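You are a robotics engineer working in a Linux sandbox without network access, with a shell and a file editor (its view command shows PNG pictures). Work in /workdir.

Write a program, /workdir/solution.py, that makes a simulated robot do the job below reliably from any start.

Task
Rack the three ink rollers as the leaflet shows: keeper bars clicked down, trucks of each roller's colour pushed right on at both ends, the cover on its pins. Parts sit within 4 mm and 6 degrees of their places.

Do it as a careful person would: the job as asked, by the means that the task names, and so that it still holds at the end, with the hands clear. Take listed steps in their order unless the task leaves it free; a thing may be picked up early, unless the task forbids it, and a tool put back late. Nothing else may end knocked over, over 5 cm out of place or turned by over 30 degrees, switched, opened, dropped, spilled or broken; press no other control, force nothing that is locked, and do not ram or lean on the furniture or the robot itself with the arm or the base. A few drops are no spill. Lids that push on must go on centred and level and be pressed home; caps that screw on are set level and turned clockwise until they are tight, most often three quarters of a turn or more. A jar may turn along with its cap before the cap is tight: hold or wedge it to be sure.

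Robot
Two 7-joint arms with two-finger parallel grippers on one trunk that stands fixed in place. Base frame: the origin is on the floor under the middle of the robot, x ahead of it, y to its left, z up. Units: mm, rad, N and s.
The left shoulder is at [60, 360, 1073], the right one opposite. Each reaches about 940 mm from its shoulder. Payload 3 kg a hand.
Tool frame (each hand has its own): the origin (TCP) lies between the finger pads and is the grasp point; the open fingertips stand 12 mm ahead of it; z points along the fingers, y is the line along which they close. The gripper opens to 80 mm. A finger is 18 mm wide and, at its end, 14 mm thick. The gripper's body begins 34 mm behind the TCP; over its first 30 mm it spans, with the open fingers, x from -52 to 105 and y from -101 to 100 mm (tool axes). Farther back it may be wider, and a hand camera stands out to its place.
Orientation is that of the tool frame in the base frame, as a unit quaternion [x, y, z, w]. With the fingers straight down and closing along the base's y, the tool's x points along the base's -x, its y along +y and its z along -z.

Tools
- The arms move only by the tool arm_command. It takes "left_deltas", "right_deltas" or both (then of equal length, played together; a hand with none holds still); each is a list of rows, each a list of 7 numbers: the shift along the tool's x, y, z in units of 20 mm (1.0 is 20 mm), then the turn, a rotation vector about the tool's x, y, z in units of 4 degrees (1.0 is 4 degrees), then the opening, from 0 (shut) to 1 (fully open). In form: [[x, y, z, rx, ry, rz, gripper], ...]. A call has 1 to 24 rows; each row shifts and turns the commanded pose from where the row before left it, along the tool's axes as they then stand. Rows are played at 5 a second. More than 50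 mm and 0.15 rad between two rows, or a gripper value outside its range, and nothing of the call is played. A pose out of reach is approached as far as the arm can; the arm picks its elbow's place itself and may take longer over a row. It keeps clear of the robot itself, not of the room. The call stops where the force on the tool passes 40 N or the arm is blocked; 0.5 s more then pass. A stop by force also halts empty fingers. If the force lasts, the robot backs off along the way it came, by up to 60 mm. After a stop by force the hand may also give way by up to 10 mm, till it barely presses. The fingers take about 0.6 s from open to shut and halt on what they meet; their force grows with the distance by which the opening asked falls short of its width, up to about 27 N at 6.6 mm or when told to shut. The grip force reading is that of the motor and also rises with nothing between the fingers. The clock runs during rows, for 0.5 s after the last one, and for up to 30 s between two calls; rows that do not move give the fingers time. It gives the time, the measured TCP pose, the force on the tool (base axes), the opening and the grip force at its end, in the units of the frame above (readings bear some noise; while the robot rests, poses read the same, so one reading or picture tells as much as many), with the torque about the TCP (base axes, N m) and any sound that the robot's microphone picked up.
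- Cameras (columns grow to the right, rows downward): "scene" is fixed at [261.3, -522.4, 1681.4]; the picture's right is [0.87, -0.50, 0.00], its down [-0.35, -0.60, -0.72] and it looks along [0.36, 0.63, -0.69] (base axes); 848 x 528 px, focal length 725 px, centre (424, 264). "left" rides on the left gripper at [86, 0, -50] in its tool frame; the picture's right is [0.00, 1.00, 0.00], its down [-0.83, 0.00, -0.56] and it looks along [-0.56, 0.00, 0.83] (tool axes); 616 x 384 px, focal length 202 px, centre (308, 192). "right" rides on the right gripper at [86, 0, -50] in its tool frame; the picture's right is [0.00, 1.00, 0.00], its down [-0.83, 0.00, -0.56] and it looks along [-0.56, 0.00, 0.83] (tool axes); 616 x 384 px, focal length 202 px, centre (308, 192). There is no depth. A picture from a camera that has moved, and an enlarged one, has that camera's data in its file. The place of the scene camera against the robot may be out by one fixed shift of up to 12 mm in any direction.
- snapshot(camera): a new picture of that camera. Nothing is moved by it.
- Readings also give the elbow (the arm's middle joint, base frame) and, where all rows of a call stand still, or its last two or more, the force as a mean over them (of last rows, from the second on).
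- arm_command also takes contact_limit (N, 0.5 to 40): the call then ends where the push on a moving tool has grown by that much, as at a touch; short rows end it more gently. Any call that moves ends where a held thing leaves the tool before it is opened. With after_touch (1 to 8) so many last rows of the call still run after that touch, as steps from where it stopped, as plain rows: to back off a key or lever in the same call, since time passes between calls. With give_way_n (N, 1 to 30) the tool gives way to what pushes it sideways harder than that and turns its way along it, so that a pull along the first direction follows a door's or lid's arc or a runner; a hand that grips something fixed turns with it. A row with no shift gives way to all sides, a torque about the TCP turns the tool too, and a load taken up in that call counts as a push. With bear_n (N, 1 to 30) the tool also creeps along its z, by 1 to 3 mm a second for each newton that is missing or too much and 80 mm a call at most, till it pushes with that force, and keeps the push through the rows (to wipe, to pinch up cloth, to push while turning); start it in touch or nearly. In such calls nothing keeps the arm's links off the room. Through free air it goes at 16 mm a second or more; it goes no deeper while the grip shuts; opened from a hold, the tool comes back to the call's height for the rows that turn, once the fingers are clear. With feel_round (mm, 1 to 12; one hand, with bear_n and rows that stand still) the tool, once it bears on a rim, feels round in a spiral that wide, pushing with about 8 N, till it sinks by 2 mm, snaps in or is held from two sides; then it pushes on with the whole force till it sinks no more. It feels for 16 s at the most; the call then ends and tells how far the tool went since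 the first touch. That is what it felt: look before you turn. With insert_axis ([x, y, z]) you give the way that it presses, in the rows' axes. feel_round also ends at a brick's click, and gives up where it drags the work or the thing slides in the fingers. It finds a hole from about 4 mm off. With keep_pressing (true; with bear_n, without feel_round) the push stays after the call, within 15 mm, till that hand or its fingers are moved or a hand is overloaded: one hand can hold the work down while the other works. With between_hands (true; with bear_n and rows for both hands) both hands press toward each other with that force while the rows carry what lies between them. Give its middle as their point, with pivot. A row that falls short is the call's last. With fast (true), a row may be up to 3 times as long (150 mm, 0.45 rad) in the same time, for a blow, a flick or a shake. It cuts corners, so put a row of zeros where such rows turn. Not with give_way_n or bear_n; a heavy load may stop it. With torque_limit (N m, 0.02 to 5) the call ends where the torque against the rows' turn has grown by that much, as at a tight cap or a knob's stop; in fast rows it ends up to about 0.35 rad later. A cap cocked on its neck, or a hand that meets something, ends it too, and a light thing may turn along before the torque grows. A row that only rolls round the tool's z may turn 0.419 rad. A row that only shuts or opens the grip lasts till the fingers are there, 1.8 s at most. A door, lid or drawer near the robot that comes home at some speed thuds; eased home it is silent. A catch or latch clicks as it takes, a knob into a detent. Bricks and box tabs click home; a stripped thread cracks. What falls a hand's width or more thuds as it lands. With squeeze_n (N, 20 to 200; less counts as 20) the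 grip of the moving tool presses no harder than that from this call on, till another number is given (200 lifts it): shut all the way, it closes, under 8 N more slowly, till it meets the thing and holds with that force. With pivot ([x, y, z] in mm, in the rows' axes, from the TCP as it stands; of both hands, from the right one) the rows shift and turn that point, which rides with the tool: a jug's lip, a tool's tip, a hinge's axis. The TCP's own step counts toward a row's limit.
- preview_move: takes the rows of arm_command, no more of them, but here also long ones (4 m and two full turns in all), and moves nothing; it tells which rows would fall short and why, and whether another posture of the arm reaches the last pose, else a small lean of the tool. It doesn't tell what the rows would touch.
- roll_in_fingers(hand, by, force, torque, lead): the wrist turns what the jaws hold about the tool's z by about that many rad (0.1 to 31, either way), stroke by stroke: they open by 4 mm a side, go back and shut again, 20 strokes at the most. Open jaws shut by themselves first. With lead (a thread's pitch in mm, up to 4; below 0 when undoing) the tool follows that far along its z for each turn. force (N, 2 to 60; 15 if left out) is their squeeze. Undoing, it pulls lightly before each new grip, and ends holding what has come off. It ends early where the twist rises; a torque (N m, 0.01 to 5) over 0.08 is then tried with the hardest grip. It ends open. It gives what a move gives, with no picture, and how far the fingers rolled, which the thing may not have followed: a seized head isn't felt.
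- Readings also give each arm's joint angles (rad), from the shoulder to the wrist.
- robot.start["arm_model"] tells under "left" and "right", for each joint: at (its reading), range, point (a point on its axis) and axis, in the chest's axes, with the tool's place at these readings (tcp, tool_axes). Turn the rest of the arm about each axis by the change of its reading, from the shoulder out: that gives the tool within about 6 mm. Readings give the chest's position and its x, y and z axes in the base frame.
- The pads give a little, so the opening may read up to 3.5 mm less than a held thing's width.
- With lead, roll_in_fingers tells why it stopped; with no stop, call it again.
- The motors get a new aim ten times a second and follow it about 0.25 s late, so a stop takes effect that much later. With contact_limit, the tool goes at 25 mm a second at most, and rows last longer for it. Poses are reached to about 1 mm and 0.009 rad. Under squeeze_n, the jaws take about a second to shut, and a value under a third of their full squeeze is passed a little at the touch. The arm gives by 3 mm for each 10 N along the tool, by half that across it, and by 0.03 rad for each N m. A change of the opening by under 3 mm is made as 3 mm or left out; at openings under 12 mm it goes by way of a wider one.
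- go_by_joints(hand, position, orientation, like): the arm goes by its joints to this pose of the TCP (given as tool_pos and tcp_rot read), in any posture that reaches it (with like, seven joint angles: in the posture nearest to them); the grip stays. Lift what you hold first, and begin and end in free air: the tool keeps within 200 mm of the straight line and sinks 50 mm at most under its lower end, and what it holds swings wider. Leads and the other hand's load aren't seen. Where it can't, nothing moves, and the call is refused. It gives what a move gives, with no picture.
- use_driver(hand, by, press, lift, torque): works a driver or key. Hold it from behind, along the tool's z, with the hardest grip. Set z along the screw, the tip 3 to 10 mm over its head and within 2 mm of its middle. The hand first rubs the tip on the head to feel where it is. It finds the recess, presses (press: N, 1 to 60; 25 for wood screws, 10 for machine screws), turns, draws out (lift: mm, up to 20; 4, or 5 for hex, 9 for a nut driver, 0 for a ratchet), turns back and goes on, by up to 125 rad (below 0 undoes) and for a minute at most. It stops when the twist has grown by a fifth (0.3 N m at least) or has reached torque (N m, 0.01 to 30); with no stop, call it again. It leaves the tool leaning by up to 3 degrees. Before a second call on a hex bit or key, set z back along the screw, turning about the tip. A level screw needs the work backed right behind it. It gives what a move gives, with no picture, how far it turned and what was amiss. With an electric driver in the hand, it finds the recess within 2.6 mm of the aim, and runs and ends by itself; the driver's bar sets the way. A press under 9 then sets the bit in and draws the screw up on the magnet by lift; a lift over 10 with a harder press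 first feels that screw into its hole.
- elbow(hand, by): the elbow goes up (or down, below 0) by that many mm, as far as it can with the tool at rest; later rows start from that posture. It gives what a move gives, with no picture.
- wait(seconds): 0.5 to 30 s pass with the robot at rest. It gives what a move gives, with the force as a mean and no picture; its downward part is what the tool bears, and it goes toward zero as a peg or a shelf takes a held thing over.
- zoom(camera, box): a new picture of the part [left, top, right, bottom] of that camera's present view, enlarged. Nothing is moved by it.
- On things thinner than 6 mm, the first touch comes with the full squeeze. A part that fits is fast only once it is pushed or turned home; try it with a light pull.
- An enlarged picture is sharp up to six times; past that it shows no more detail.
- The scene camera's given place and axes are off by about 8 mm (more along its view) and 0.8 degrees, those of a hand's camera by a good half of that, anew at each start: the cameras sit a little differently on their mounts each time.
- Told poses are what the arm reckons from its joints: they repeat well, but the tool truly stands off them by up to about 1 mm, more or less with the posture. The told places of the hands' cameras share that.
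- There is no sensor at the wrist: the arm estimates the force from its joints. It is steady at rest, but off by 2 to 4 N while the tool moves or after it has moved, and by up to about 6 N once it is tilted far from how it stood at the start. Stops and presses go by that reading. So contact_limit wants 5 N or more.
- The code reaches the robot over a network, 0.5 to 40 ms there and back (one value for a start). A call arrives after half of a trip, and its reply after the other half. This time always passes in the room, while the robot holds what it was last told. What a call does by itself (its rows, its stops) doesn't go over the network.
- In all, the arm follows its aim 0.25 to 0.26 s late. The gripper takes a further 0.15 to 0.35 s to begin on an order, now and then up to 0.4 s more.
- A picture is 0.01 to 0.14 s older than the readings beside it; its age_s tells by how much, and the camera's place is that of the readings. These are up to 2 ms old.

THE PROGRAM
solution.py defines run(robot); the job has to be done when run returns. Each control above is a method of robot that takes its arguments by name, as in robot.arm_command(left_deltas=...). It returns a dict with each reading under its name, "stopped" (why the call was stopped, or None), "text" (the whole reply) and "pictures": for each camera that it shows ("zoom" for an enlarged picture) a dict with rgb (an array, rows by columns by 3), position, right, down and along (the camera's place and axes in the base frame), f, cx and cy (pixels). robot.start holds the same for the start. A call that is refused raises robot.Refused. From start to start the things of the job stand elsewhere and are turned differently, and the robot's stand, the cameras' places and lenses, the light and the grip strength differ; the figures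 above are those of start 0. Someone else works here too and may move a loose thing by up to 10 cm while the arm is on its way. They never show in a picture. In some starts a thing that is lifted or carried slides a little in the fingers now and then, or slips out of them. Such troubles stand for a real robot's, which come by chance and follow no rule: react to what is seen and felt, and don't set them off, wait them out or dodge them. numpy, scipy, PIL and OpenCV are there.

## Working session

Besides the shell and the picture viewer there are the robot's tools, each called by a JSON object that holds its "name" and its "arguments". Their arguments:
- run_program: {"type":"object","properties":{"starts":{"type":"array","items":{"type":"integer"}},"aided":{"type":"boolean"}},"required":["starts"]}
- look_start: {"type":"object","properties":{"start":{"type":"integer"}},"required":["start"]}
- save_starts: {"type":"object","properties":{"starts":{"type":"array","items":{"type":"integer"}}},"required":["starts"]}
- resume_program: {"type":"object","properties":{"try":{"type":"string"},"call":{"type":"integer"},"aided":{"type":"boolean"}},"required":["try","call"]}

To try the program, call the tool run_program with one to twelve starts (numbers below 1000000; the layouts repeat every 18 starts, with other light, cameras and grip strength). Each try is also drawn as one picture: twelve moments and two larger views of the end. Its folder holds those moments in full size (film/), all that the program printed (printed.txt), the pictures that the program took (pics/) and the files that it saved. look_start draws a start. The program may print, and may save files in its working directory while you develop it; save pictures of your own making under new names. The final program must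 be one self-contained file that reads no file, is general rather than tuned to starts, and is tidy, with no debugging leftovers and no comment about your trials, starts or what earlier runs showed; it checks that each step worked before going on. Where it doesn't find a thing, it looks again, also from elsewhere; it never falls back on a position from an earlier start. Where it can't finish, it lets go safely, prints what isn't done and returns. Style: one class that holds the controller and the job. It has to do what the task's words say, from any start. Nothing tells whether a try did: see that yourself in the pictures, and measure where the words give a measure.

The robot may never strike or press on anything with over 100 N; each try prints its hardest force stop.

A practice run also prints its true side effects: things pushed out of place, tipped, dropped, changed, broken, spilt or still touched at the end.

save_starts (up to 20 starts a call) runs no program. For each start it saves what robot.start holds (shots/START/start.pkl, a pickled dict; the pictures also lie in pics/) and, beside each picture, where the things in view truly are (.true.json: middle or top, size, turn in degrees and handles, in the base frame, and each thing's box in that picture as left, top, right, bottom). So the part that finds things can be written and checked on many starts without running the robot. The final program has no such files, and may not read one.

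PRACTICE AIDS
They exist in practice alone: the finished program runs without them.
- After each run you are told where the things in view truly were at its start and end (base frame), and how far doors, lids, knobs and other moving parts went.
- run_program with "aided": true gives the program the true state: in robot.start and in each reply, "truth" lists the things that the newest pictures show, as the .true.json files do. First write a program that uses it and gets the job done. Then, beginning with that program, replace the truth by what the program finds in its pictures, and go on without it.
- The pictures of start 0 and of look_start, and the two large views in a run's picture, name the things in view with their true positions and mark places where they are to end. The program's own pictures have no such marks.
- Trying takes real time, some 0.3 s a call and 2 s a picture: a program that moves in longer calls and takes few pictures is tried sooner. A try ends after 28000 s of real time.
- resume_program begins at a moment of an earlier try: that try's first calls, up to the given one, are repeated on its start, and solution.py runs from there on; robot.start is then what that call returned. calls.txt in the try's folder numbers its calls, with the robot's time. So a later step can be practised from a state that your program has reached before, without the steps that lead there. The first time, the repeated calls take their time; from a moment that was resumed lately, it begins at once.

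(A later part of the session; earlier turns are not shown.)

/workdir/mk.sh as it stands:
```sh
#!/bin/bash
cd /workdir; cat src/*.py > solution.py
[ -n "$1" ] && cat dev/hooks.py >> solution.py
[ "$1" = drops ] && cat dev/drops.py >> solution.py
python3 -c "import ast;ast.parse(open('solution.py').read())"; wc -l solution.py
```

```bash
cd /workdir && sed -n 330,640p src/c_class.py
```

```text
            return carry(inv(thing.pose), self.cast(view, spot, thing.pose[2, 3] + height))[:2]

        base, (x, y) = self.board.pose[2, 3], seen_on(self.board, 20)
        if not (-390 < x < 260 and abs(y) < 620):
            return []
        if kind == "roller" and abs(x) < 50 and 184 < y < 364:
            return [base + 7]
        on_cover = [cover.pose[2, 3] + 3 for cover in self.loose("cover", "black")
                    if kind != "cover" and (np.abs(seen_on(cover, 13)) < (80, 95)).all()]
        on_rails = [base + 7.5] if kind in ("roller", "cover") else []
        on_rack = [base + height for height in ((82,) if kind == "cover" else (12, 45, 70))
                   if np.abs(seen_on(self.rack, height + 10)).max() < 100]
        return (on_cover or [self.ground(self.cast(view, spot, base + 10))] + on_rails) + on_rack

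    def marked(self, view, thing, pose):
        """How plainly (0 to 1) the thing's marks show at this pose."""
        if thing.body.marks is None:
            return 1.0
        first, second = (carry(pose, points) for points in thing.body.marks)
        seen = ~self.hidden(view, first, thing) & ~self.hidden(view, second, thing)
        if seen.sum() < 4 or pose[2, 2] < -0.5:
            return 0.7
        first, second = (sample(view.tones, self.project(view, points[seen])[None])[0] for points in (first, second))
        usual = np.median(first - second, 0)
        return min(1.0, np.mean((first - second) @ usual > 5 * norm(usual)) / 0.8)

    def sunk(self, thing, pose):
        """Whether the thing would be inside the rack, the board or the table at this pose."""
        points = carry(pose, thing.body.edges[:, :3])
        return clearance([self.rack], points, 0) < -3.5 or gaps(GROUND, carry(inv(self.board.pose), points)).min() < -5

    def guesses(self, view, thing, evidence, blob, top):
        """For each group of resting poses on this top, the one whose silhouette best matches the patch."""
        rows, columns = np.nonzero(blob)
        spot, middle = np.array([columns.mean(), rows.mean()]), np.vstack(thing.body.painted).mean(0)

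        def resting(rest, pixel):
            centre = carry(rest, middle)
            return shift(*self.cast(view, pixel, top + centre[2]) - centre) @ rest

        rough = resting(RESTS[thing.kind][0][0], spot)
        depth = (inv(self.camera(view)) @ rough)[2, 3]
        area = fill(blob.shape, self.silhouette(view, rough, thing.body.painted)).sum()
        if not 30 < depth < 700 or not 0.25 * area < len(rows) < (2.4 if thing.kind == "truck" else 5) * area:
            return []
        zoom, margin = min(1.0, depth / view.f), 25 * view.f / depth
        low = np.maximum([columns.min() - margin, rows.min() - margin], 0).astype(int)
        window = cv2.resize(evidence[low[1]:int(rows.max() + margin), low[0]:int(columns.max() + margin)],
                            None, fx=zoom, fy=zoom, interpolation=cv2.INTER_AREA)

        def match(rest):
            pixel, outlines = spot, self.silhouette(view, resting(rest, spot), thing.body.painted)
            for _ in range(3):
                pixel = pixel + 0.65 * (spot - centroid(np.vstack(outlines)))
                outlines = self.silhouette(view, resting(rest, pixel), thing.body.painted)
            if np.ptp(np.vstack(outlines), axis=0).max() * zoom > 600:
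                return 0.0, rough
            score, offset = best_match(window, [(spots - low + 0.5) * zoom - 0.5 for spots in outlines], 3)
            return score, resting(rest, pixel + offset / zoom)

        return [max(map(match, group), key=lambda guess: guess[0]) for group in RESTS[thing.kind]]

    def track(self, view, thing, guesses):
        """Fit a resting thing near the best of these (merit, pose) guesses. Returns the pose with its score."""
        eye, body, small = self.camera(view)[:3, 3], thing.body, thing.kind == "truck"
        slides = (0, 6, -6, 12, -12, 18, -18) if thing.kind in ("roller", "bar") else (0,)

        def trust(pose):
            in_sight = 1 - self.hidden(view, carry(pose, body.edges[:, :3]), thing).mean()
            return min(1.0, 2 * in_sight) * self.marked(view, thing, pose) * (not self.sunk(thing, pose))

        def tilted(pose, tilt):
            """The pose, tilted with its foot on the same top and its middle at the same place in the picture."""
            middle, moved = carry(pose, body.centres[0]), nudged(pose, np.r_[0, 0, 0, tilt])
            moved[:3, 3] += middle - carry(moved, body.centres[0])
            rise = carry(pose, body.points)[:, 2].min() - carry(moved, body.points)[:, 2].min()
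            return shift(*(middle - eye) / (middle - eye)[2] * rise) @ moved

        def flat(pose):
            return [pose @ shift(y=slide) for slide in slides]

        def leaning(pose):
            axes = [np.cross(pose[:3, 1], UP)] + [pose[:3, 1]] * (thing.kind == "cover")
            if abs(pose[2, 1]) > 0.9:
                axes = [turn(z=yaw)[:3, 0] for yaw in (0, 90, 45, 135)]
            tilts = (18, -18, 36, -36) if small else (0, 8, -8, 16, -16, 24, -24, 32, -32)
            return [tilted(pose, tilt * axis) @ shift(y=y) for y, tilt, axis in product(slides[:3], tilts, axes)]

        def best_of(starts, spread):
            fits = []
            for merit, pose in guesses:
                unsure, sight = doubt(spread), pose[:3, 3] - eye
                unsure[:3, 2] = sight / sight[2] * unsure[2, 2]
                fitted, score = self.best_fit([(view, thing)], starts(pose), unsure, trust=trust)
                fits.append(((merit + score) * (score > LEAST[thing.kind]), score, fitted))
            return max(fits, key=lambda fit: fit[:2])[:0:-1]

        best, score = best_of(flat, SPREADS[thing.kind])
        expected = thing.pose is not None or self.missing(thing.kind, thing.colour) > 0
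        if expected and score < (FAIR if small else SURE):
            other = best_of(leaning, (2, 2, 5, 8, 8, 10) if small else (3, 3, 10, 4, 4, 3))
            if other[1] > max(SURE if small else FAIR, score + 0.1):
                return other
        return best, score

    def identify(self, view, thing, evidence, blob):
        """The pose of the thing that best explains a patch of its colour, if any does."""
        likely = []
        for rank, top in enumerate(self.tops(view, np.argwhere(blob).mean(0)[::-1], thing.kind)):
            guesses = self.guesses(view, thing, evidence, blob, top)
            least = max([0.7] + [match - 0.25 for match, _ in guesses])
            likely += [(match / 2 - 0.03 * rank, pose) for match, pose in guesses if match > least]
        if not likely:
            return None
        pose, score = self.track(view, thing, likely)
        # The shadows in the rack's corners look somewhat like black trucks.
        in_rack = np.abs(carry(inv(self.rack.pose), pose[:3, 3])[:2]).max() < 76
        shady = in_rack and (thing.kind, thing.colour) == ("truck", "black")
        return pose if score > LEAST[thing.kind] + 0.15 * shady else None

    def find(self, view, parts):
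        """Add to the known things all others of these kinds and colours that the picture shows whole."""
        paints, size, found = paint_map(view, self.grey[view.hand]), view.rgb.shape[:2], []
        fingers = [corners(solid) for solid in finger_solids(view.gap)]

        def filled(things):
            """The pixels that the fingers and these things fill."""
            outlines = self.silhouette(view, view.tool, fingers)
            for thing in things:
                ahead = carry(inv(self.camera(view)) @ thing.pose, thing.body.points)[:, 2] > 0
                if ahead.any() and thing.kind not in ("rack", "board"):
                    outlines += self.silhouette(view, thing.pose, thing.body.painted)
            return cv2.dilate(fill(size, outlines), np.ones((5, 5))) > 0

        for kind, colour in parts:
            untried = np.ones(size, bool)
            while True:
                unexplained = (paints == colour) & ~filled(t for t in self.things if t.colour in (colour, "pale"))
                count, labels, stats, _ = cv2.connectedComponentsWithStats(
                    cv2.morphologyEx((unexplained & untried).astype(np.uint8), cv2.MORPH_OPEN, np.ones((3, 3))))
                if count < 2 or stats[1:, 4].max() < 60:
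                    break
                blob, thing = labels == 1 + stats[1:, 4].argmax(), make_thing(kind, colour, None)
                if not (blob[[0, -1]].any() or blob[:, [0, -1]].any()):
                    evidence = np.where(unexplained, 1, filled(self.things) - 1.0).astype(np.float32)
                    thing.pose = self.identify(view, thing, evidence, blob)
                if thing.pose is not None:
                    found.append(thing)
                    self.things.append(thing)
                    self.clues = [clue for clue in self.clues if norm(clue - thing.pose[:3, 3]) > 30]
                if thing.pose is None or not (filled([thing]) & blob).any():
                    untried &= ~blob
        return found

    def forget(self, thing):
        self.things = without(self.things, thing)

    def lose(self, thing):
        """Note that the thing is no longer where it was thought to be."""
        self.forget(thing)
        self.clues.insert(0, thing.pose[:3, 3])
        self.mislaid.append(thing)
        self.held = None if self.held is thing else self.held

    def unseat(self, kind):
        """Count the seated parts of this kind as loose again, so that they are pushed home once more."""
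        for task in self.tasks:
            if task.kind == kind and task.thing:
                task.thing.state, task.thing, task.done = "loose", None, False

    def contradicts(self, view, paints, thing):
        """Whether the picture shows, from near by, that the thing isn't where it is thought to be."""
        centre = thing.body.centres[0]
        points = carry(thing.pose, centre + 0.65 * (skin(thing.body.solids[0], 5) - centre))
        seen = ~self.hidden(view, points, thing)
        columns, rows = np.rint(self.project(view, points[seen])).astype(int).T
        shown = paints[rows, columns]
        if seen.mean() < 0.5 or distance(thing.pose, self.camera(view)) > 240 or np.mean(shown == thing.colour) > 0.55:
            return False
        return np.isin(shown, ("red", "blue")).mean() > 0.7 or self.track(view, thing, [(0, thing.pose)])[1] < FAIR

    def refresh(self, view):
        """Drop the loose things that the picture contradicts, and add those that are new in it."""
        paints = paint_map(view, self.grey[view.hand])
        for thing in list(self.things):
            if thing.state == "loose" and self.contradicts(view, paints, thing):
                self.lose(thing)
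        return self.find(view, [part for part in PARTS if self.missing(*part) or self.loose(*part)])

    def missing(self, kind, colour):
        """How many parts of this kind and colour are still wanted, beyond those that are known."""
        wanted = sum((task.kind, task.colour, task.thing) == (kind, colour, None) for task in self.tasks)
        return wanted - len(self.loose(kind, colour))

    def loose(self, kind, colour):
        return [t for t in self.things if (t.kind, t.colour, t.state) == (kind, colour, "loose")]

    def within_reach(self, hand, pose):
        """The pose, drawn toward the shoulder and turned till the arm is at ease in it."""
        inward = (self.shoulder[hand] - pose[:3, 3]) * (1, 1, 0)
        poses = (shift(*inward / norm(inward) * back) @ pose @ turn(z=twist)
                 for twist in (0, 30, -30, 60, -60) for back in range(0, 400, 20))
        ease = 3 + angle(-UP, pose[:3, 2]) / 4
        return next((near for near in poses if self.strain(hand, near) < ease), PARK[hand])

    def survey(self, point, yaw=0.0):
        """Look down on the point with the nearer hand, and note the loose parts round it."""
        hand, height = HANDS[int(point[1] < 0)], self.board.pose[2, 3]
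        self.opening[hand] = 80.0
        self.travel(hand, self.within_reach(
            hand, shift(*point[:2], height + 240) @ turn(z=yaw if hand == "right" else -yaw) @ DOWN))
        self.refresh(self.look(hand, cube((*point[:2], height + 10), (165, 165, 20))))

    def search(self, kind, colour):
        """Look for a missing part where things were last lost, then all over the board and round it."""
        places, missing = carry(self.board.pose, [(x, y, 0) for x, y in SWEEP]), self.missing(kind, colour)
        for yaw, point in [*product((0, 90, -90), self.clues[:3]), *product((0, 80), places)]:
            if 0 < missing <= self.missing(kind, colour):
                self.survey(point, yaw)

    # ------------------------------------------------------------ getting ready

    def find_rack(self):
        """Look for the rack from high up, at one place after another. Returns the view that shows it."""
        self.opening["left"], rack = 80.0, make_thing("rack", "pale", None, "fixed")
        for x, y in LOOKOUTS:
            self.travel("left", shift(x, y, BENCH + 300) @ DOWN)
            view = self.look("left")
            places = np.array(around(shift(x + 70, y, BENCH), (180, 240), 6))
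            for yaw, height in product(sorted(range(-30, 31, 5), key=abs), (0, -25, 25)):
                starts = self.scan(view, shift(z=height) @ places @ turn(z=yaw))
                rack.pose, score = self.best_fit([(view, rack)], starts, doubt((8, 8, 10, 0.3, 0.3, 2)))
                if score > 0.42:
                    self.things, self.rack = [rack], rack
                    return view
        raise RuntimeError("the rack isn't to be seen")

    def look_at_rack(self, hand):
        return self.look(hand, carry(self.rack.pose, cube((0, 0, 40), (112, 122, 42))))

    def calibrate(self, hand):
        """Measure how the hand's camera sits, from its fingers and from several sides of the rack."""
        sights, fingers = [], []
        for x, y, z, yaw, self.opening[hand] in STATIONS[hand]:
            self.travel(hand, self.within_reach(hand, self.rack.pose @ shift(x, y, z) @ turn(z=yaw) @ DOWN))
            sights.append((self.look_at_rack(hand), self.rack))
            if len(fingers) < 2:
                view = self.look(hand, carry(self.tool(hand), cube((0, 0, 2), (16, self.gap(hand) / 2 + 28, 18))))
                fingers.append((view, view.fingers))
        mounts = []
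        for guess in sorted(product(range(-16, 17, 4), range(-12, 13, 4), range(-14, 15, 7)), key=norm):
            self.mount[hand] = MOUNT @ shift(*guess)
            mounts.append((self.fit(fingers, np.eye(4), doubt(0), (2, 2, 3, 0.1, 0.1, 0.3))[1], self.mount[hand]))
            if mounts[-1][0] > 0.7:
                break
        self.mount[hand] = max(mounts, key=lambda result: result[0])[1]
        starts = [shift(z=z) @ pose for pose in around(self.rack.pose, (20, 20), 10) for z in (0, -10, 10)]
        pose, score = self.best_fit(sights[:1], starts, doubt((5, 5, 4, 0.3, 0.3, 2)), 0.55)
        for _ in range(2):
            pose, score = self.fit(sights + fingers, pose, doubt((3, 3, 3, 0.1, 0.1, 0.5)),
                                   (1.5, 1.5, 1.5, 0.7, 0.7, 0.7), ())
        if min(self.fit([sight], pose, doubt(0), rounds=())[1] for sight in sights) < 0.5:
            raise RuntimeError(f"the {hand} camera's views of the rack don't agree")
        self.rack.pose = shift(*pose[:3, 3]) @ turn(z=rotation_of(pose)[2])

    def find_board(self, view):
        board = make_thing("board", "grey", None, "fixed")
        board.pose, score = self.best_fit([(view, board)], around(self.rack.pose @ shift(45), (100, 100), 20),
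                                          doubt((8, 8, 0.5, 0.1, 0.1, 2)), 0.7)
        if score < 0.5:
            raise RuntimeError("the board isn't to be seen")
        self.board = board
        self.things.append(board)

    def learn_grey(self, view):
        """Note how the board looks to this camera."""
        points = carry(self.board.pose, list(product(range(-140, 141, 10), range(-370, 371, 10), [0])))
        spots = self.project(view, points[~self.hidden(view, points, self.board)])
        self.grey[view.hand] = shade(sample(view.rgb, spots[None]), 65, 85)

    def read_leaflet(self):
        """The rollers' colours from front to rear, as the leaflet's second step draws them."""
        leaflet = make_thing("leaflet", "pale", None, "fixed")
        usual = self.board.pose @ shift(177, -25, -6)
        region = carry(usual, [(x, y, z) for x, z in ((-25, -15), (170, 280)) for y in (-300, 300)])
        for back, side in ((0, 0), (60, 60), (60, -60)):
            self.travel("left", self.within_reach("left", usual @ shift(-222 - back, side, 346) @ DOWN @ turn(y=-35)))
            view = self.look("left", region)
            starts = [pose @ turn(y=-60) for pose in around(usual, (20, 140), 20)]
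            leaflet.pose, score = self.best_fit([(view, leaflet)], starts, doubt((8, 12, 3, 0.2, 3, 1.5)), 0.8)
            panel = carry(leaflet.pose, list(product(range(165, 246), range(95), [0])))
            order = ink_order(sample(view.rgb, self.project(view, panel).reshape(81, 95, 2)))
            if score > 0.6 and order:
                self.things.append(leaflet)
                return order
        raise RuntimeError("the leaflet can't be read")

    def get_ready(self):
        """Find the rack, the board and the leaflet, and measure both cameras."""
        self.things = []
        view = self.find_rack()
        self.calibrate("left")
        self.find_board(view)
        self.learn_grey(view)
        order = self.read_leaflet()
        self.calibrate("right")
        self.learn_grey(self.look("right"))
        self.tasks = task_list(order)
```

```bash
cd /workdir && sed -n 1,280p src/d_job.py
```

```text
    # ------------------------------------------------------------ planning

    def room(self, hand, pose, grip, obstacles, part=None):
        """How much spare room (up to 3 mm) the hand has on its way to a grasp. The fingers may touch the part."""
        skin_points, wanted = hand_skin(grip.opening)
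        wanted, least = np.r_[wanted, 70.0], 3.0
        on_ground = np.where(wanted < 2, -1.0, wanted)
        for back in (0, 12, 30, 60):
            tool = backed(pose @ grip.pose, back)
            points = np.vstack([carry(tool, skin_points), self.wrist(hand, tool)])
            least = min(least, (points[:, 2] - on_ground).min() - self.board.pose[2, 3] + 12)
            for thing in obstacles:
                if least <= self.graze:
                    return least
                local, margin = carry(inv(thing.pose), points), on_ground if thing is self.board else wanted
                near = np.maximum(thing.body.low - local, local - thing.body.high).max(1) < margin + 3
                near &= wanted > 2 * (thing is part)
                least = (gaps(thing.body, local[near]) - margin[near]).min(initial=least)
        return least

    def easiest(self, hand, grip, choices, budget, obstacles, part=None):
        """The cheapest of these (cost, pose) choices for a part that the hand can get to with this grasp."""
        def cost_of(cost, pose):
            tool = pose @ grip.pose
            change = distance(tool, self.aim[hand]) / 300 + norm(rotation_of(inv(tool) @ self.aim[hand])) / 60
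            return cost + self.strain(hand, tool) + change * (part is not None), pose

        best = budget, None
        for cost, pose in sorted((cost_of(*choice) for choice in choices), key=lambda choice: choice[0]):
            spare = self.room(hand, pose, grip, obstacles, part) if cost < best[0] else self.graze
            cost += (3 - spare) ** 2 + 60 * (spare < 0)
            if spare > self.graze and cost < best[0]:
                best = cost, pose
        return best

    def plan(self, parts, goals, final, obstacles, best=NO_PLAN):
        """The easiest way to take one of the parts to one of the (cost, pose) goals, if it beats the best so far."""
        least = min((cost for cost, _ in goals), default=np.inf)
        for grip, part, hand in product(sorted(GRASPS[parts[0].kind], key=lambda g: g.cost), parts, HANDS):
            if grip.final or not final:
                starts = [(grip.cost, pose) for pose in twins(part.kind, part.pose) if grip.cost + least < best.cost]
                cost, start = self.easiest(hand, grip, starts, best.cost - least, obstacles, part)
                if start is not None:
                    cost, goal = self.easiest(hand, grip, [(cost + c, g) for c, g in goals], best.cost,
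                                              without(obstacles, part))
                    if goal is not None:
                        best = Record(cost=cost, part=part, hand=hand, grasp=grip, start=start, goal=goal, final=final)
        return best

    def seats(self, task):
        seat = self.rack.pose @ task.seat
        return [(0, pose) for pose in (spun if task.kind == "truck" else twins)(task.kind, seat)]

    def rests(self, parts):
        """Poses in which such a part can be put down at the free places in front of the board, with their costs."""
        body, poses = parts[0].body, []
        others = np.vstack([carry(thing.pose, skin(block(thing.body.low, thing.body.high), 20))
                            for thing in self.things if thing.kind != "board" and (thing is not parts[0] or parts[1:])]
                           + self.clues)
        for rank, spot in enumerate(SPOTS.get(parts[0].kind, SPOTS["other"])):
            for cost, rest in PUTS[parts[0].kind]:
                points = carry(rest, body.points)
                place = self.board.pose @ shift(*spot, -12 - points[:, 2].min())
                free = (np.abs(carry(inv(place), others)) - np.abs(points).max(0))[:, :2].max(1).min()
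                if free > 20:
                    poses.append((15 + cost + rank + (free < 55) * (80 - free), place @ rest))
        return poses

    def make_way(self, part, depth):
        """A plan that takes something away which keeps the hand from the part."""
        fixed = [thing for thing in self.things if thing.state != "loose" or thing is part]
        alone = self.plan([part], self.rests([part]), False, fixed)
        for other in without(self.things, part) if alone is not NO_PLAN else []:
            if other.state == "loose" and self.room(alone.hand, alone.start, alone.grasp, [other]) <= 0:
                plan = self.plan([other], self.rests([other]), False, self.things)
                if plan is NO_PLAN and depth:
                    plan = self.make_way(other, depth - 1)
                if plan is not NO_PLAN:
                    return plan
        return NO_PLAN

    def in_the_way(self, task):
        """The loose thing that keeps the task's part or the hand from the seat, if one does."""
        points = np.vstack([surface(SHAPES[task.kind], self.rack.pose @ shift(*-out * task.way) @ task.seat)
                            for out in range(0, ENTRY[task.kind][0] + 1, 4)])
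        shut = all(self.easiest(hand, grip, self.seats(task), np.inf, self.things)[1] is None
                   for grip, hand in product(GRASPS[task.kind], HANDS) if grip.final)
        near = [(clearance([thing], points, 100), thing) for thing in self.things if thing.state == "loose"]
        gap, nearest = min(near, key=lambda pair: pair[0], default=(100, None))
        return [nearest] if gap < (100 if shut else 2) else []

    def entered(self, part, task):
        """Whether a loose part already sits on the last stretch of the way into the task's seat."""
        pose = inv(self.rack.pose) @ part.pose
        offset, (ahead, narrows) = task.seat[:3, 3] - pose[:3, 3], ENTRY[task.kind]
        return (norm(np.cross(offset, task.way)) < 2.5 and offset @ task.way < ahead - narrows + 1
                and norm(np.cross(pose[:3, 1], task.seat[:3, 1])) < 0.08)

    def fingertips(self, part, way, length):
        """A way for shut fingertips to shove the part along: from behind it or else bearing on its top."""
        others, points = without(self.things, part), surface(part.body, part.pose)
        core, side = carry(part.pose, corners(part.body.solids[0])), np.cross(UP, way)
        middle, offsets = core.mean(0) * (1, 1, 0), points - core.mean(0)
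        tail = middle + way * (offsets[np.abs(offsets @ side) < 16] @ way).min() + (points[:, 2].min() + 4) * UP
        top = middle + core[:, 2].max() * UP + 22 * part.pose[:3, 1] * (part.kind == "bar" and part.pose[2, 2] > 0.7)
        behind = [(tail - way * back + side * aside, length + back - 12, False)
                  for aside in (0, 7, -7, 17, -17) for back in (25, 60, 100, 140)]
        heading, yaws = np.degrees(np.arctan2(way[1], way[0])), sorted(range(0, 360, 15), key=lambda yaw: yaw % 90 > 0)
        for (spot, stroke, on_top), yaw, tips, hand in product(behind[:12] + [(top, length, True)] + behind[12:],
                                                               yaws, SHUT_TIPS, HANDS):
            pose = shift(*spot) @ turn(z=heading + yaw)
            tool = pose @ tips.pose
            if (all(self.strain(hand, shift(*way * step) @ tool) < 20 for step in (0, stroke))
                    and self.room(hand, pose, tips, self.things, part if on_top else None) > 0
                    and all(clearance(others, carry(tool, hand_skin(0)[0]) + way * step, 1) > 0
                            for step in np.linspace(0, stroke, 12))):
                return Record(hand=hand, tool=tool, stroke=way * stroke, on_top=on_top)
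        return None

    def plan_shove(self, part):
        """The shortest shove that takes the part to where it can be grasped, if there is one."""
        others, points = without(self.things, part), surface(part.body, part.pose)
        axis = (part if part.kind in ("roller", "bar") else self.rack).pose[:3, 1] * (1, 1, 0)
        contact = clearance(others, points, 0) - 1
        for length, yaw in product((25, 50, 80, 110, 140), (90, 0, 180, 270)):
            way = carry(turn(z=yaw), axis / norm(axis))
            moved = make_thing(part.kind, part.colour, shift(*way * (length - 10)) @ part.pose)
            if (clearance(others, np.vstack([points + way * step for step in range(0, length, 4)]), 0) > contact
                    and self.plan([moved], self.rests([part]), False, others + [moved]) is not NO_PLAN):
                shove = self.fingertips(part, way, length)
                if shove:
                    return shove
        return None

    def choose(self, parts, task):
        """A plan that takes one of the parts to the task's seat, or to where it's easier to get at, or frees it."""
        seats = self.seats(task) if task and (task.kind, task.colour) == (parts[0].kind, parts[0].colour) else []
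        rests = [(cost + (6 * (task.tries - 1) if seats else 0), pose) for cost, pose in self.rests(parts)]
        plan = self.plan(parts, rests, False, self.things, self.plan(parts, seats, True, self.things))
        for part in parts:
            plan = self.make_way(part, 2) if plan is NO_PLAN else plan
        if plan is NO_PLAN:
            shove = next(filter(None, map(self.plan_shove, parts)), None)
            if shove:
                self.shove(shove)
            for part in parts:
                self.lose(part)
            self.graze = max(self.graze + GRAZE, 4 * GRAZE)
            raise RuntimeError(f"there is no clear way to take the {parts[0].kind}")
        return plan

    def awkward(self):
        """A bar that lies on its side, or a small part that a filled rack would keep the hands from, if any."""
        filled = self.things + [make_thing(task.kind, task.colour, self.rack.pose @ task.seat)
                                for task in self.tasks if task.kind != "cover"]
        for part in self.things:
            if part.state == "loose" and part.kind in ("bar", "truck"):
                rests, lying = self.rests([part]), part.kind == "bar" and part.pose[2, 2] < 0.7
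                hard = Record(cost=30 + min((cost for cost, _ in rests), default=0))
                if rests and (lying or self.plan([part], rests, False, filled, hard) is hard):
                    return [part]
        return []

    # ------------------------------------------------------------ handling

    def vantage(self, hand, part, hover):
        """The hover pose or, if the part is hidden from there, one that looks down on it from another side."""
        points = carry(part.pose, part.body.edges[:, :3])
        above = [shift(*part.pose[:3, 3]) @ turn(z=yaw) @ DOWN @ shift(-50, 0, -130) for yaw in range(0, 360, 45)]
        for pose in [hover] + sorted(above, key=lambda pose: norm(rotation_of(inv(hover) @ pose))):
            view = make_view(self.robot.start["pictures"][hand], hand, pose, self.opening[hand])
            if self.strain(hand, pose) < np.inf and self.hidden(view, points, part).mean() < 0.4:
                return pose
        return hover

    def look_closely(self, hand, part):
        """Measure the part from just above it. Returns it, or None if it isn't there any more."""
        view = self.look(hand, bounds(part.body, part.pose, 22))
        pose, score = self.track(view, part, [(0, part.pose)])
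        if score > FAIR:
            part.pose = pose
        else:
            self.forget(part)
        self.refresh(view)
        for found in sorted(self.loose(part.kind, part.colour), key=lambda other: distance(other.pose, part.pose)):
            if distance(found.pose, part.pose) < 20:
                return found
        self.lose(part)
        return None

    def approach(self, parts, task):
        """Bring a hand over one of the parts. Returns a plan that a close look and the robot's reach confirm."""
        plan = self.choose(parts, task)
        for looks in range(4):
            hand, hover = plan.hand, backed(plan.start @ plan.grasp.pose, 60)
            self.opening[hand] = 60.0
            self.travel(hand, self.vantage(hand, plan.part, hover))
            part = self.look_closely(hand, plan.part)
            if part is None:
                self.shunned.append((hand, hover))
                raise RuntimeError(f"the {plan.part.kind} isn't where it was")
            start = min(twins(part.kind, part.pose), key=lambda pose: norm(rotation_of(inv(pose) @ plan.start)))
            spare = self.room(hand, start, plan.grasp, self.things, part)
            if looks and close(start, plan.start, 5, 10) and spare > self.graze:
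                plan.part, plan.start = part, start
            else:
                plan = self.choose([part], task)
            tools = [pose @ plan.grasp.pose for pose in (plan.start, plan.goal)]
            if plan.hand == hand and plan.part is part and close(backed(tools[0], 60), hover, 20, 20):
                if self.reaches(hand, tools):
                    return plan
                self.shunned.append((hand, tools[self.reaches(hand, tools[:1])]))
                plan = self.choose([part], task)
        raise RuntimeError(f"no way to take the {plan.part.kind} held up")

    def pinch(self, hand, part, pose, grip):
        """Bring the open fingers round the part, which lies at this pose, and shut them."""
        tool, aside = pose @ grip.pose, shift(*pose[:3, 2] * grip.snug)
        self.opening[hand], self.graze = grip.opening, GRAZE
        self.follow(hand, self.route(hand, self.aim[hand], backed(aside @ tool, 50), 20))
        self.line_up(hand, backed(aside @ tool, 30))
        way = tool[:3, 3] - backed(tool, 1)[:3, 3]
        if self.push(hand, way, 30, 8, 3) and distance(self.tool(hand), aside @ tool) > 4:
            self.shunned.append((hand, tool))
            raise RuntimeError(f"the fingers met something on the way to the {part.kind}")
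        if grip.snug:
            self.push(hand, -pose[:3, 2], grip.snug + 0.7, 6, 1)
        self.set_fingers(hand, 0.0)
        if abs(self.gap(hand) - grip.width + 1) > 2.5:
            self.set_fingers(hand, grip.opening)
            raise RuntimeError(f"the fingers didn't get hold of the {part.kind}")
        part.state, part.hand, part.width, part.setbacks = "held", hand, grip.width, 0
        part.grasp, part.grip = grip, inv(grip.pose)
        self.held = part

    def shove(self, plan):
        """Bring the shut fingertips behind a part or on to its top, move it along, and leave it."""
        hand, tool = plan.hand, plan.tool
        self.opening[hand] = 0.0
        self.travel(hand, backed(tool, 50))
        self.line_up(hand, backed(tool, 30))
        touch = self.push(hand, tool[:3, 3] - backed(tool, 1)[:3, 3], 30 + 8 * plan.on_top, 6, 1.5)
        if bool(touch) == plan.on_top and distance(self.tool(hand), tool) < 5:
            stroke = steps(self.aim[hand], shift(*plan.stroke) @ self.aim[hand], 5)
            if plan.on_top:
                self.play(hand, stroke, bear_n=5, insert_axis=(-tool[2, :3]).tolist())
            else:
                self.play(hand, stroke, contact_limit=12)
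                self.play(hand, steps(self.aim[hand], tool, 12))
        self.play(hand, steps(self.aim[hand], backed(self.aim[hand], 12), 2))

    def way_out(self):
        """The least level shift after which the held part and the hand can go straight up."""
        part, others = self.held, without(self.things, self.held)
        points = np.vstack([surface(part.body, part.pose), carry(self.aim[part.hand], hand_skin(part.width)[0][::3])])
        contact = clearance(others, points, 0) - 1
        for aside in (pose[:3, 3] for pose in around(np.eye(4), (48, 48), 8)):
            path = np.vstack([np.linspace(0 * aside, aside, 6), aside + np.outer(range(4, 80, 4), UP)])
            if all(clearance(others, points + step + 2 * UP, 0) > contact for step in path):
                return aside
        return np.zeros(3)

    def take(self, plan):
        """Pinch the part and lift it, drawing it out first from under whatever is above it."""
        hand = plan.hand
        self.pinch(hand, plan.part, plan.start, plan.grasp)
        aside = self.way_out()
        for move in (2 * UP, aside, 23 * UP) if aside.any() else (25 * UP,):
            if self.push(hand, move / norm(move), norm(move), 18, 5):
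                self.release(0)
                raise RuntimeError(f"the {plan.part.kind} is caught on something")

    def release(self, back):
        part, self.held = self.held, None
        part.state = "loose"
        self.set_fingers(part.hand, part.grasp.opening)
        self.follow(part.hand, steps(self.aim[part.hand], backed(self.aim[part.hand], back), 12))

    def measure_held(self):
```

```bash
cd /workdir && sed -n 280,540p src/d_job.py
```

```text
    def measure_held(self):
        """Measure how the part sits in the fingers."""
        part = self.held
        tool, meant = self.tool(part.hand), inv(part.grasp.pose)
        view = self.look(part.hand, bounds(part.body, tool @ meant, 16))
        tilts = (0, -5, 5) if part.kind == "roller" else (0, -8, 8, -16, 16)
        slides = sorted(product((0, -4, 4, -8, 8, -12, 12), (0, 4, -4, 8), tilts), key=norm)
        starts = [tool @ part.grip] + [tool @ shift(x, 0, z) @ turn(y=tilt) @ meant for x, z, tilt in slides[1:]]
        pose, score = self.best_fit([(view, part)], starts, doubt(PLAY[part.kind], tool), 0.55,
                                    lambda fitted: close(fitted, tool @ meant, 14, 1.8 * tilts[-1]))
        if score < 0.38:
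            raise RuntimeError(f"the {part.kind} can't be made out in the fingers")
        part.pose, part.grip = pose, inv(tool) @ pose

    def move_rack(self, pose):
        self.rack.pose = pose
        for task in self.tasks:
            if task.thing:
                task.thing.pose = pose @ task.seat

    def measure_rack(self, hand):
        """Measure where the rack stands now, in a wide search if it is lost. Returns how far it has moved."""
        before, (reach, yaws) = self.rack.pose, (120, range(-24, 25, 3)) if self.rack_lost else (12, (0, -4, 4))
        view = self.look(hand, bounds(self.rack.body, before, reach + 12))
        starts = [pose @ turn(z=yaw) for pose in around(before, (reach, reach), 6) for yaw in yaws]
        if self.rack_lost:
            starts = self.scan(view, np.array(starts))
            self.move_rack(starts[0])
        pose, score = self.best_fit([(view, self.rack)], starts, doubt((3, 3, 0.7, 0.05, 0.05, 1.5)), 0.55)
        self.rack_lost = self.rack_lost + 1 if score < 0.42 else 0
        self.move_rack(before if self.rack_lost else pose)
        if self.rack_lost:
            raise RuntimeError("the rack isn't where it was")
        return distance(pose, before)

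    def put_down(self, goal):
        """Set the held part down on the table, feeling for anything that may lie there."""
        part = self.held
        self.travel(part.hand, shift(z=50) @ goal @ inv(part.grip))
        if self.push(part.hand, -UP, 38, 8, 3) and part.pose[2, 3] > goal[2, 3] + 14:
            self.clues.append(goal[:3, 3])
            raise RuntimeError(f"something lies where the {part.kind} was to be put down")
        self.push(part.hand, -UP, 20, 6, 1.5)
        self.release(50)
        axis = part.pose[:3, np.abs(part.pose[2, :3]).argmax()]
        part.pose = nudged(part.pose, np.r_[0, 0, 0, np.degrees(np.cross(axis * np.sign(axis[2]), UP))])
        part.pose[2, 3] += self.ground(part.pose[:3, 3]) - carry(part.pose, part.body.points)[:, 2].min()

    def drive_home(self, task):
        """Push the held part along its way into the seat. Returns whether it got there."""
        part, way = self.held, self.rack.pose[:3, :3] @ task.way

        def short():
            return (self.rack.pose @ task.seat - part.pose)[:3, 3] @ way

        ahead, narrows = ENTRY[task.kind]
        if short() > ahead - narrows:
            self.push(part.hand, way, short() - ahead + narrows, 8, 1.5)
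        if short() > ahead - narrows + 2.5:
            return False
        self.sounds.clear()
        if short() > 4:
            self.push(part.hand, way, short() - 3, 12, 3)
        if short() > 5.5 or task.kind == "truck":
            return short() <= 5.5
        if task.kind == "bar":
            for limit in (28, 36):
                for _ in range(6):
                    if "snap" not in "".join(self.sounds) and self.push(part.hand, way, 3, limit, 0.75):
                        break
            return "snap" in "".join(self.sounds)
        self.push(part.hand, way, short() + (5 if task.kind == "cover" else 2.5), 14, 1)
        return short() < 3.5

    def seat(self, task, goal):
        """Bring the held part into its seat."""
        part, hand, spin = self.held, self.held.hand, inv(self.rack.pose) @ goal

        def entry(sideways=(0, 0)):
            offset = np.dot(sideways, [(1, 0, 0), np.cross(task.way, (1, 0, 0))]) - ENTRY[task.kind][0] * task.way
            return self.rack.pose @ shift(*offset) @ spin @ inv(part.grip)

        for sideways in RETRIES:
            self.over_rack(hand, lambda: shift(z=35) @ entry())
            self.follow(hand, steps(self.aim[hand], shift(z=30) @ entry(sideways), 12))
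            if self.push(hand, -UP, 30, 12, 5):
                self.clues.insert(0, part.pose[:3, 3])
                raise RuntimeError(f"something lies in the way of {task.name}")
            self.line_up(hand, entry(sideways), 20 if task.kind == "truck" else 60)
            start = self.aim[hand]
            if self.drive_home(task):
                return
            self.follow(hand, steps(self.aim[hand], start, 5))
        raise RuntimeError(f"{task.name} won't go into its seat")

    def over_rack(self, hand, pose_of):
        """Bring the hand to a pose that depends on the rack's, and measure its load and the rack from there."""
        for _ in range(3):
            self.travel(hand, pose_of())
            if self.held:
                self.measure_held()
            if self.measure_rack(hand) < 10:
                break

    def press_on(self, task):
        """Push a truck along its shaft, right up to the rack's wall."""
        options = [(*self.easiest(hand, ASTRIDE, self.seats(task), np.inf, self.things, task.thing), hand)
                   for hand in HANDS]
        cost, pose, hand = min(options, key=lambda option: option[0])
        if pose is None:
            raise RuntimeError(f"there is no clear way to {task.name}")
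        beyond = inv(self.rack.pose) @ pose @ ASTRIDE.pose
        task.thing.hand, self.opening[hand] = hand, 60.0
        self.over_rack(hand, lambda: shift(z=35) @ self.rack.pose @ beyond)
        self.opening[hand] = ASTRIDE.opening
        self.line_up(hand, self.rack.pose @ beyond)
        self.push(hand, self.rack.pose[:3, :3] @ task.way, 20, 8, 1.5)
        self.follow(hand, steps(self.aim[hand], self.rack.pose @ beyond, 6))
        self.opening[hand] = 60.0
        self.follow(hand, steps(self.aim[hand], shift(z=35) @ self.aim[hand], 12))

    def offset_from_seat(self, task):
        """Measure a part at its seat. Returns its offset in the seat's frame, or None if it isn't seen there."""
        part, seat = task.thing, self.rack.pose @ task.seat
        view = self.look(part.hand, bounds(part.body, seat, 20))
        starts = [shift(*-out * self.rack.pose[:3, :3] @ task.way) @ seat for out in range(0, ENTRY[task.kind][0], 4)]
        spread = (0.7, 2, 0.5, 1, 1, 1) if task.kind in ("roller", "truck") else (1, 1, 1.5, 0.7, 0.7, 0.7)
        part.pose, score = self.best_fit([(view, part)], starts, doubt(spread, seat), FAIR)
        if score < 0.35 or self.contradicts(view, paint_map(view, self.grey[part.hand]), part):
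            return None
        return inv(seat) @ part.pose

    def confirm(self, task):
        """See that the part is in its seat. If it isn't, it counts as loose again."""
        for _ in range(2 if task.kind == "truck" else 1):
            if task.kind == "truck":
                self.press_on(task)
            offset = self.offset_from_seat(task)
            if offset is not None and norm(offset[:3, 3]) < 3 and angle(offset[:3, 1], (0, 1, 0)) < 4.5:
                task.thing.pose, task.done = self.rack.pose @ task.seat, True
                return
        self.lose(task.thing)
        task.thing = None
        raise RuntimeError(f"{task.name} isn't in its seat")

    def recover(self):
        """Draw both hands up, put down what is held, and look for what has been lost."""
        for hand in HANDS:
            self.aim[hand] = self.tool(hand)
            if self.raised(self.aim[hand])[2, 3] > self.aim[hand][2, 3]:
                self.play(hand, steps(self.aim[hand], backed(self.aim[hand], 60), 15))
        if self.held:
            part = self.held
            goal = self.easiest(part.hand, part.grasp, self.rests([part]), np.inf, without(self.things, part))[1]
            part.grip, part.setbacks = inv(part.grasp.pose), part.setbacks + 1
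            if goal is None or part.setbacks > 2:
                self.push(part.hand, -UP, 200, 8, 4)
                self.release(50)
                self.lose(part)
            else:
                self.put_down(goal)
        if self.rack_lost:
            self.opening["left"] = 80.0
            above = self.rack.pose @ shift(z=240) @ turn(z=-45 * ((self.rack_lost - 1) % 4)) @ DOWN
            self.travel("left", self.within_reach("left", above))
            self.measure_rack("left")
        mislaid, self.mislaid = self.mislaid, []
        for part, yaw in product(mislaid, (0, 90, -90)):
            if self.missing(part.kind, part.colour) > 0:
                self.survey(part.pose[:3, 3], yaw)
        if all(self.missing(*part) <= 0 for part in PARTS):
            self.clues = []

    # ------------------------------------------------------------ the job

    def attempt(self, action):
        """Do an action from a safe start, and report what goes wrong in it."""
        try:
            self.recover()
            action()
        except (RuntimeError, self.robot.Refused) as trouble:
            print(f"Setback: {trouble}.")

    def persist(self, tries, done, action):
        """Repeat an action till its end is reached. Returns whether it is."""
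        for _ in range(tries):
            if done():
                break
            self.attempt(action)
        return done()

    def move_out(self):
        """Bring an awkward part to the free table."""
        parts = self.awkward()
        if parts:
            plan = self.approach(parts, None)
            self.take(plan)
            self.put_down(plan.goal)

    def advance(self):
        """Take a part for the first open task to its seat, or one move nearer to it."""
        task = next(task for task in self.tasks if not task.done)
        task.tries += 1
        if not task.thing:
            if not self.loose(task.kind, task.colour) or task.tries in (2, 6):
                self.search(task.kind, task.colour)
            if not self.loose(task.kind, task.colour):
                raise LookupError(f"{task.name} is nowhere to be seen")
            first = self.in_the_way(task) or 1 < task.tries < 8 and self.awkward()
            plan = self.approach(first or self.loose(task.kind, task.colour), task)
            if plan.final and self.entered(plan.part, task):
                self.pinch(plan.hand, plan.part, plan.start, plan.grasp)
                self.drive_home(task)
            else:
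                self.take(plan)
                if not plan.final:
                    return self.put_down(plan.goal)
                self.seat(task, plan.goal)
            self.release(55)
            plan.part.state, task.thing = "seated", plan.part
        self.confirm(task)

    def work(self):
        if not self.persist(3, lambda: self.tasks, self.get_ready):
            return
        for x, y in SWEEP[2::-1]:
            self.attempt(lambda: self.survey(carry(self.board.pose, (x, y, 0))))
        self.persist(12, lambda: not (self.held or self.mislaid or self.awkward()), self.move_out)
        # A truck that goes on at the right can draw its roller along, so those at the left are pressed on again.
        left_trucks = [task for task in self.tasks if task.kind == "truck" and task.seat[1, 3] > 0]
        for task in self.tasks[:-1] + left_trucks + self.tasks[-1:]:
            task.done, self.shunned = False, []
            if not self.persist(16, lambda: task.done, self.advance):
                return

    def parked(self):
        return not self.held and all(distance(self.tool(hand), PARK[hand]) < 20 for hand in HANDS)

    def run(self):
        try:
            self.work()
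        except LookupError as missing:
            print(f"Giving up: {missing}.")
        finally:
            self.persist(5, self.parked, lambda: [self.park(hand) for hand in HANDS])
        undone = [task.name for task in self.tasks if not task.done] if self.tasks else ["the whole job"]
        print("Not done: " + ", ".join(undone) + "." if undone else "The rollers are racked and covered.")


def run(robot):
    RollerJob(robot).run()
```

```bash
cd /workdir && ./mk.sh && tail -5 solution.py && grep -n "truth\|open(\|import os\|pickle" solution.py | head
```

```text
1749 solution.py
        print("Not done: " + ", ".join(undone) + "." if undone else "The rollers are racked and covered.")


def run(robot):
    RollerJob(robot).run()
```

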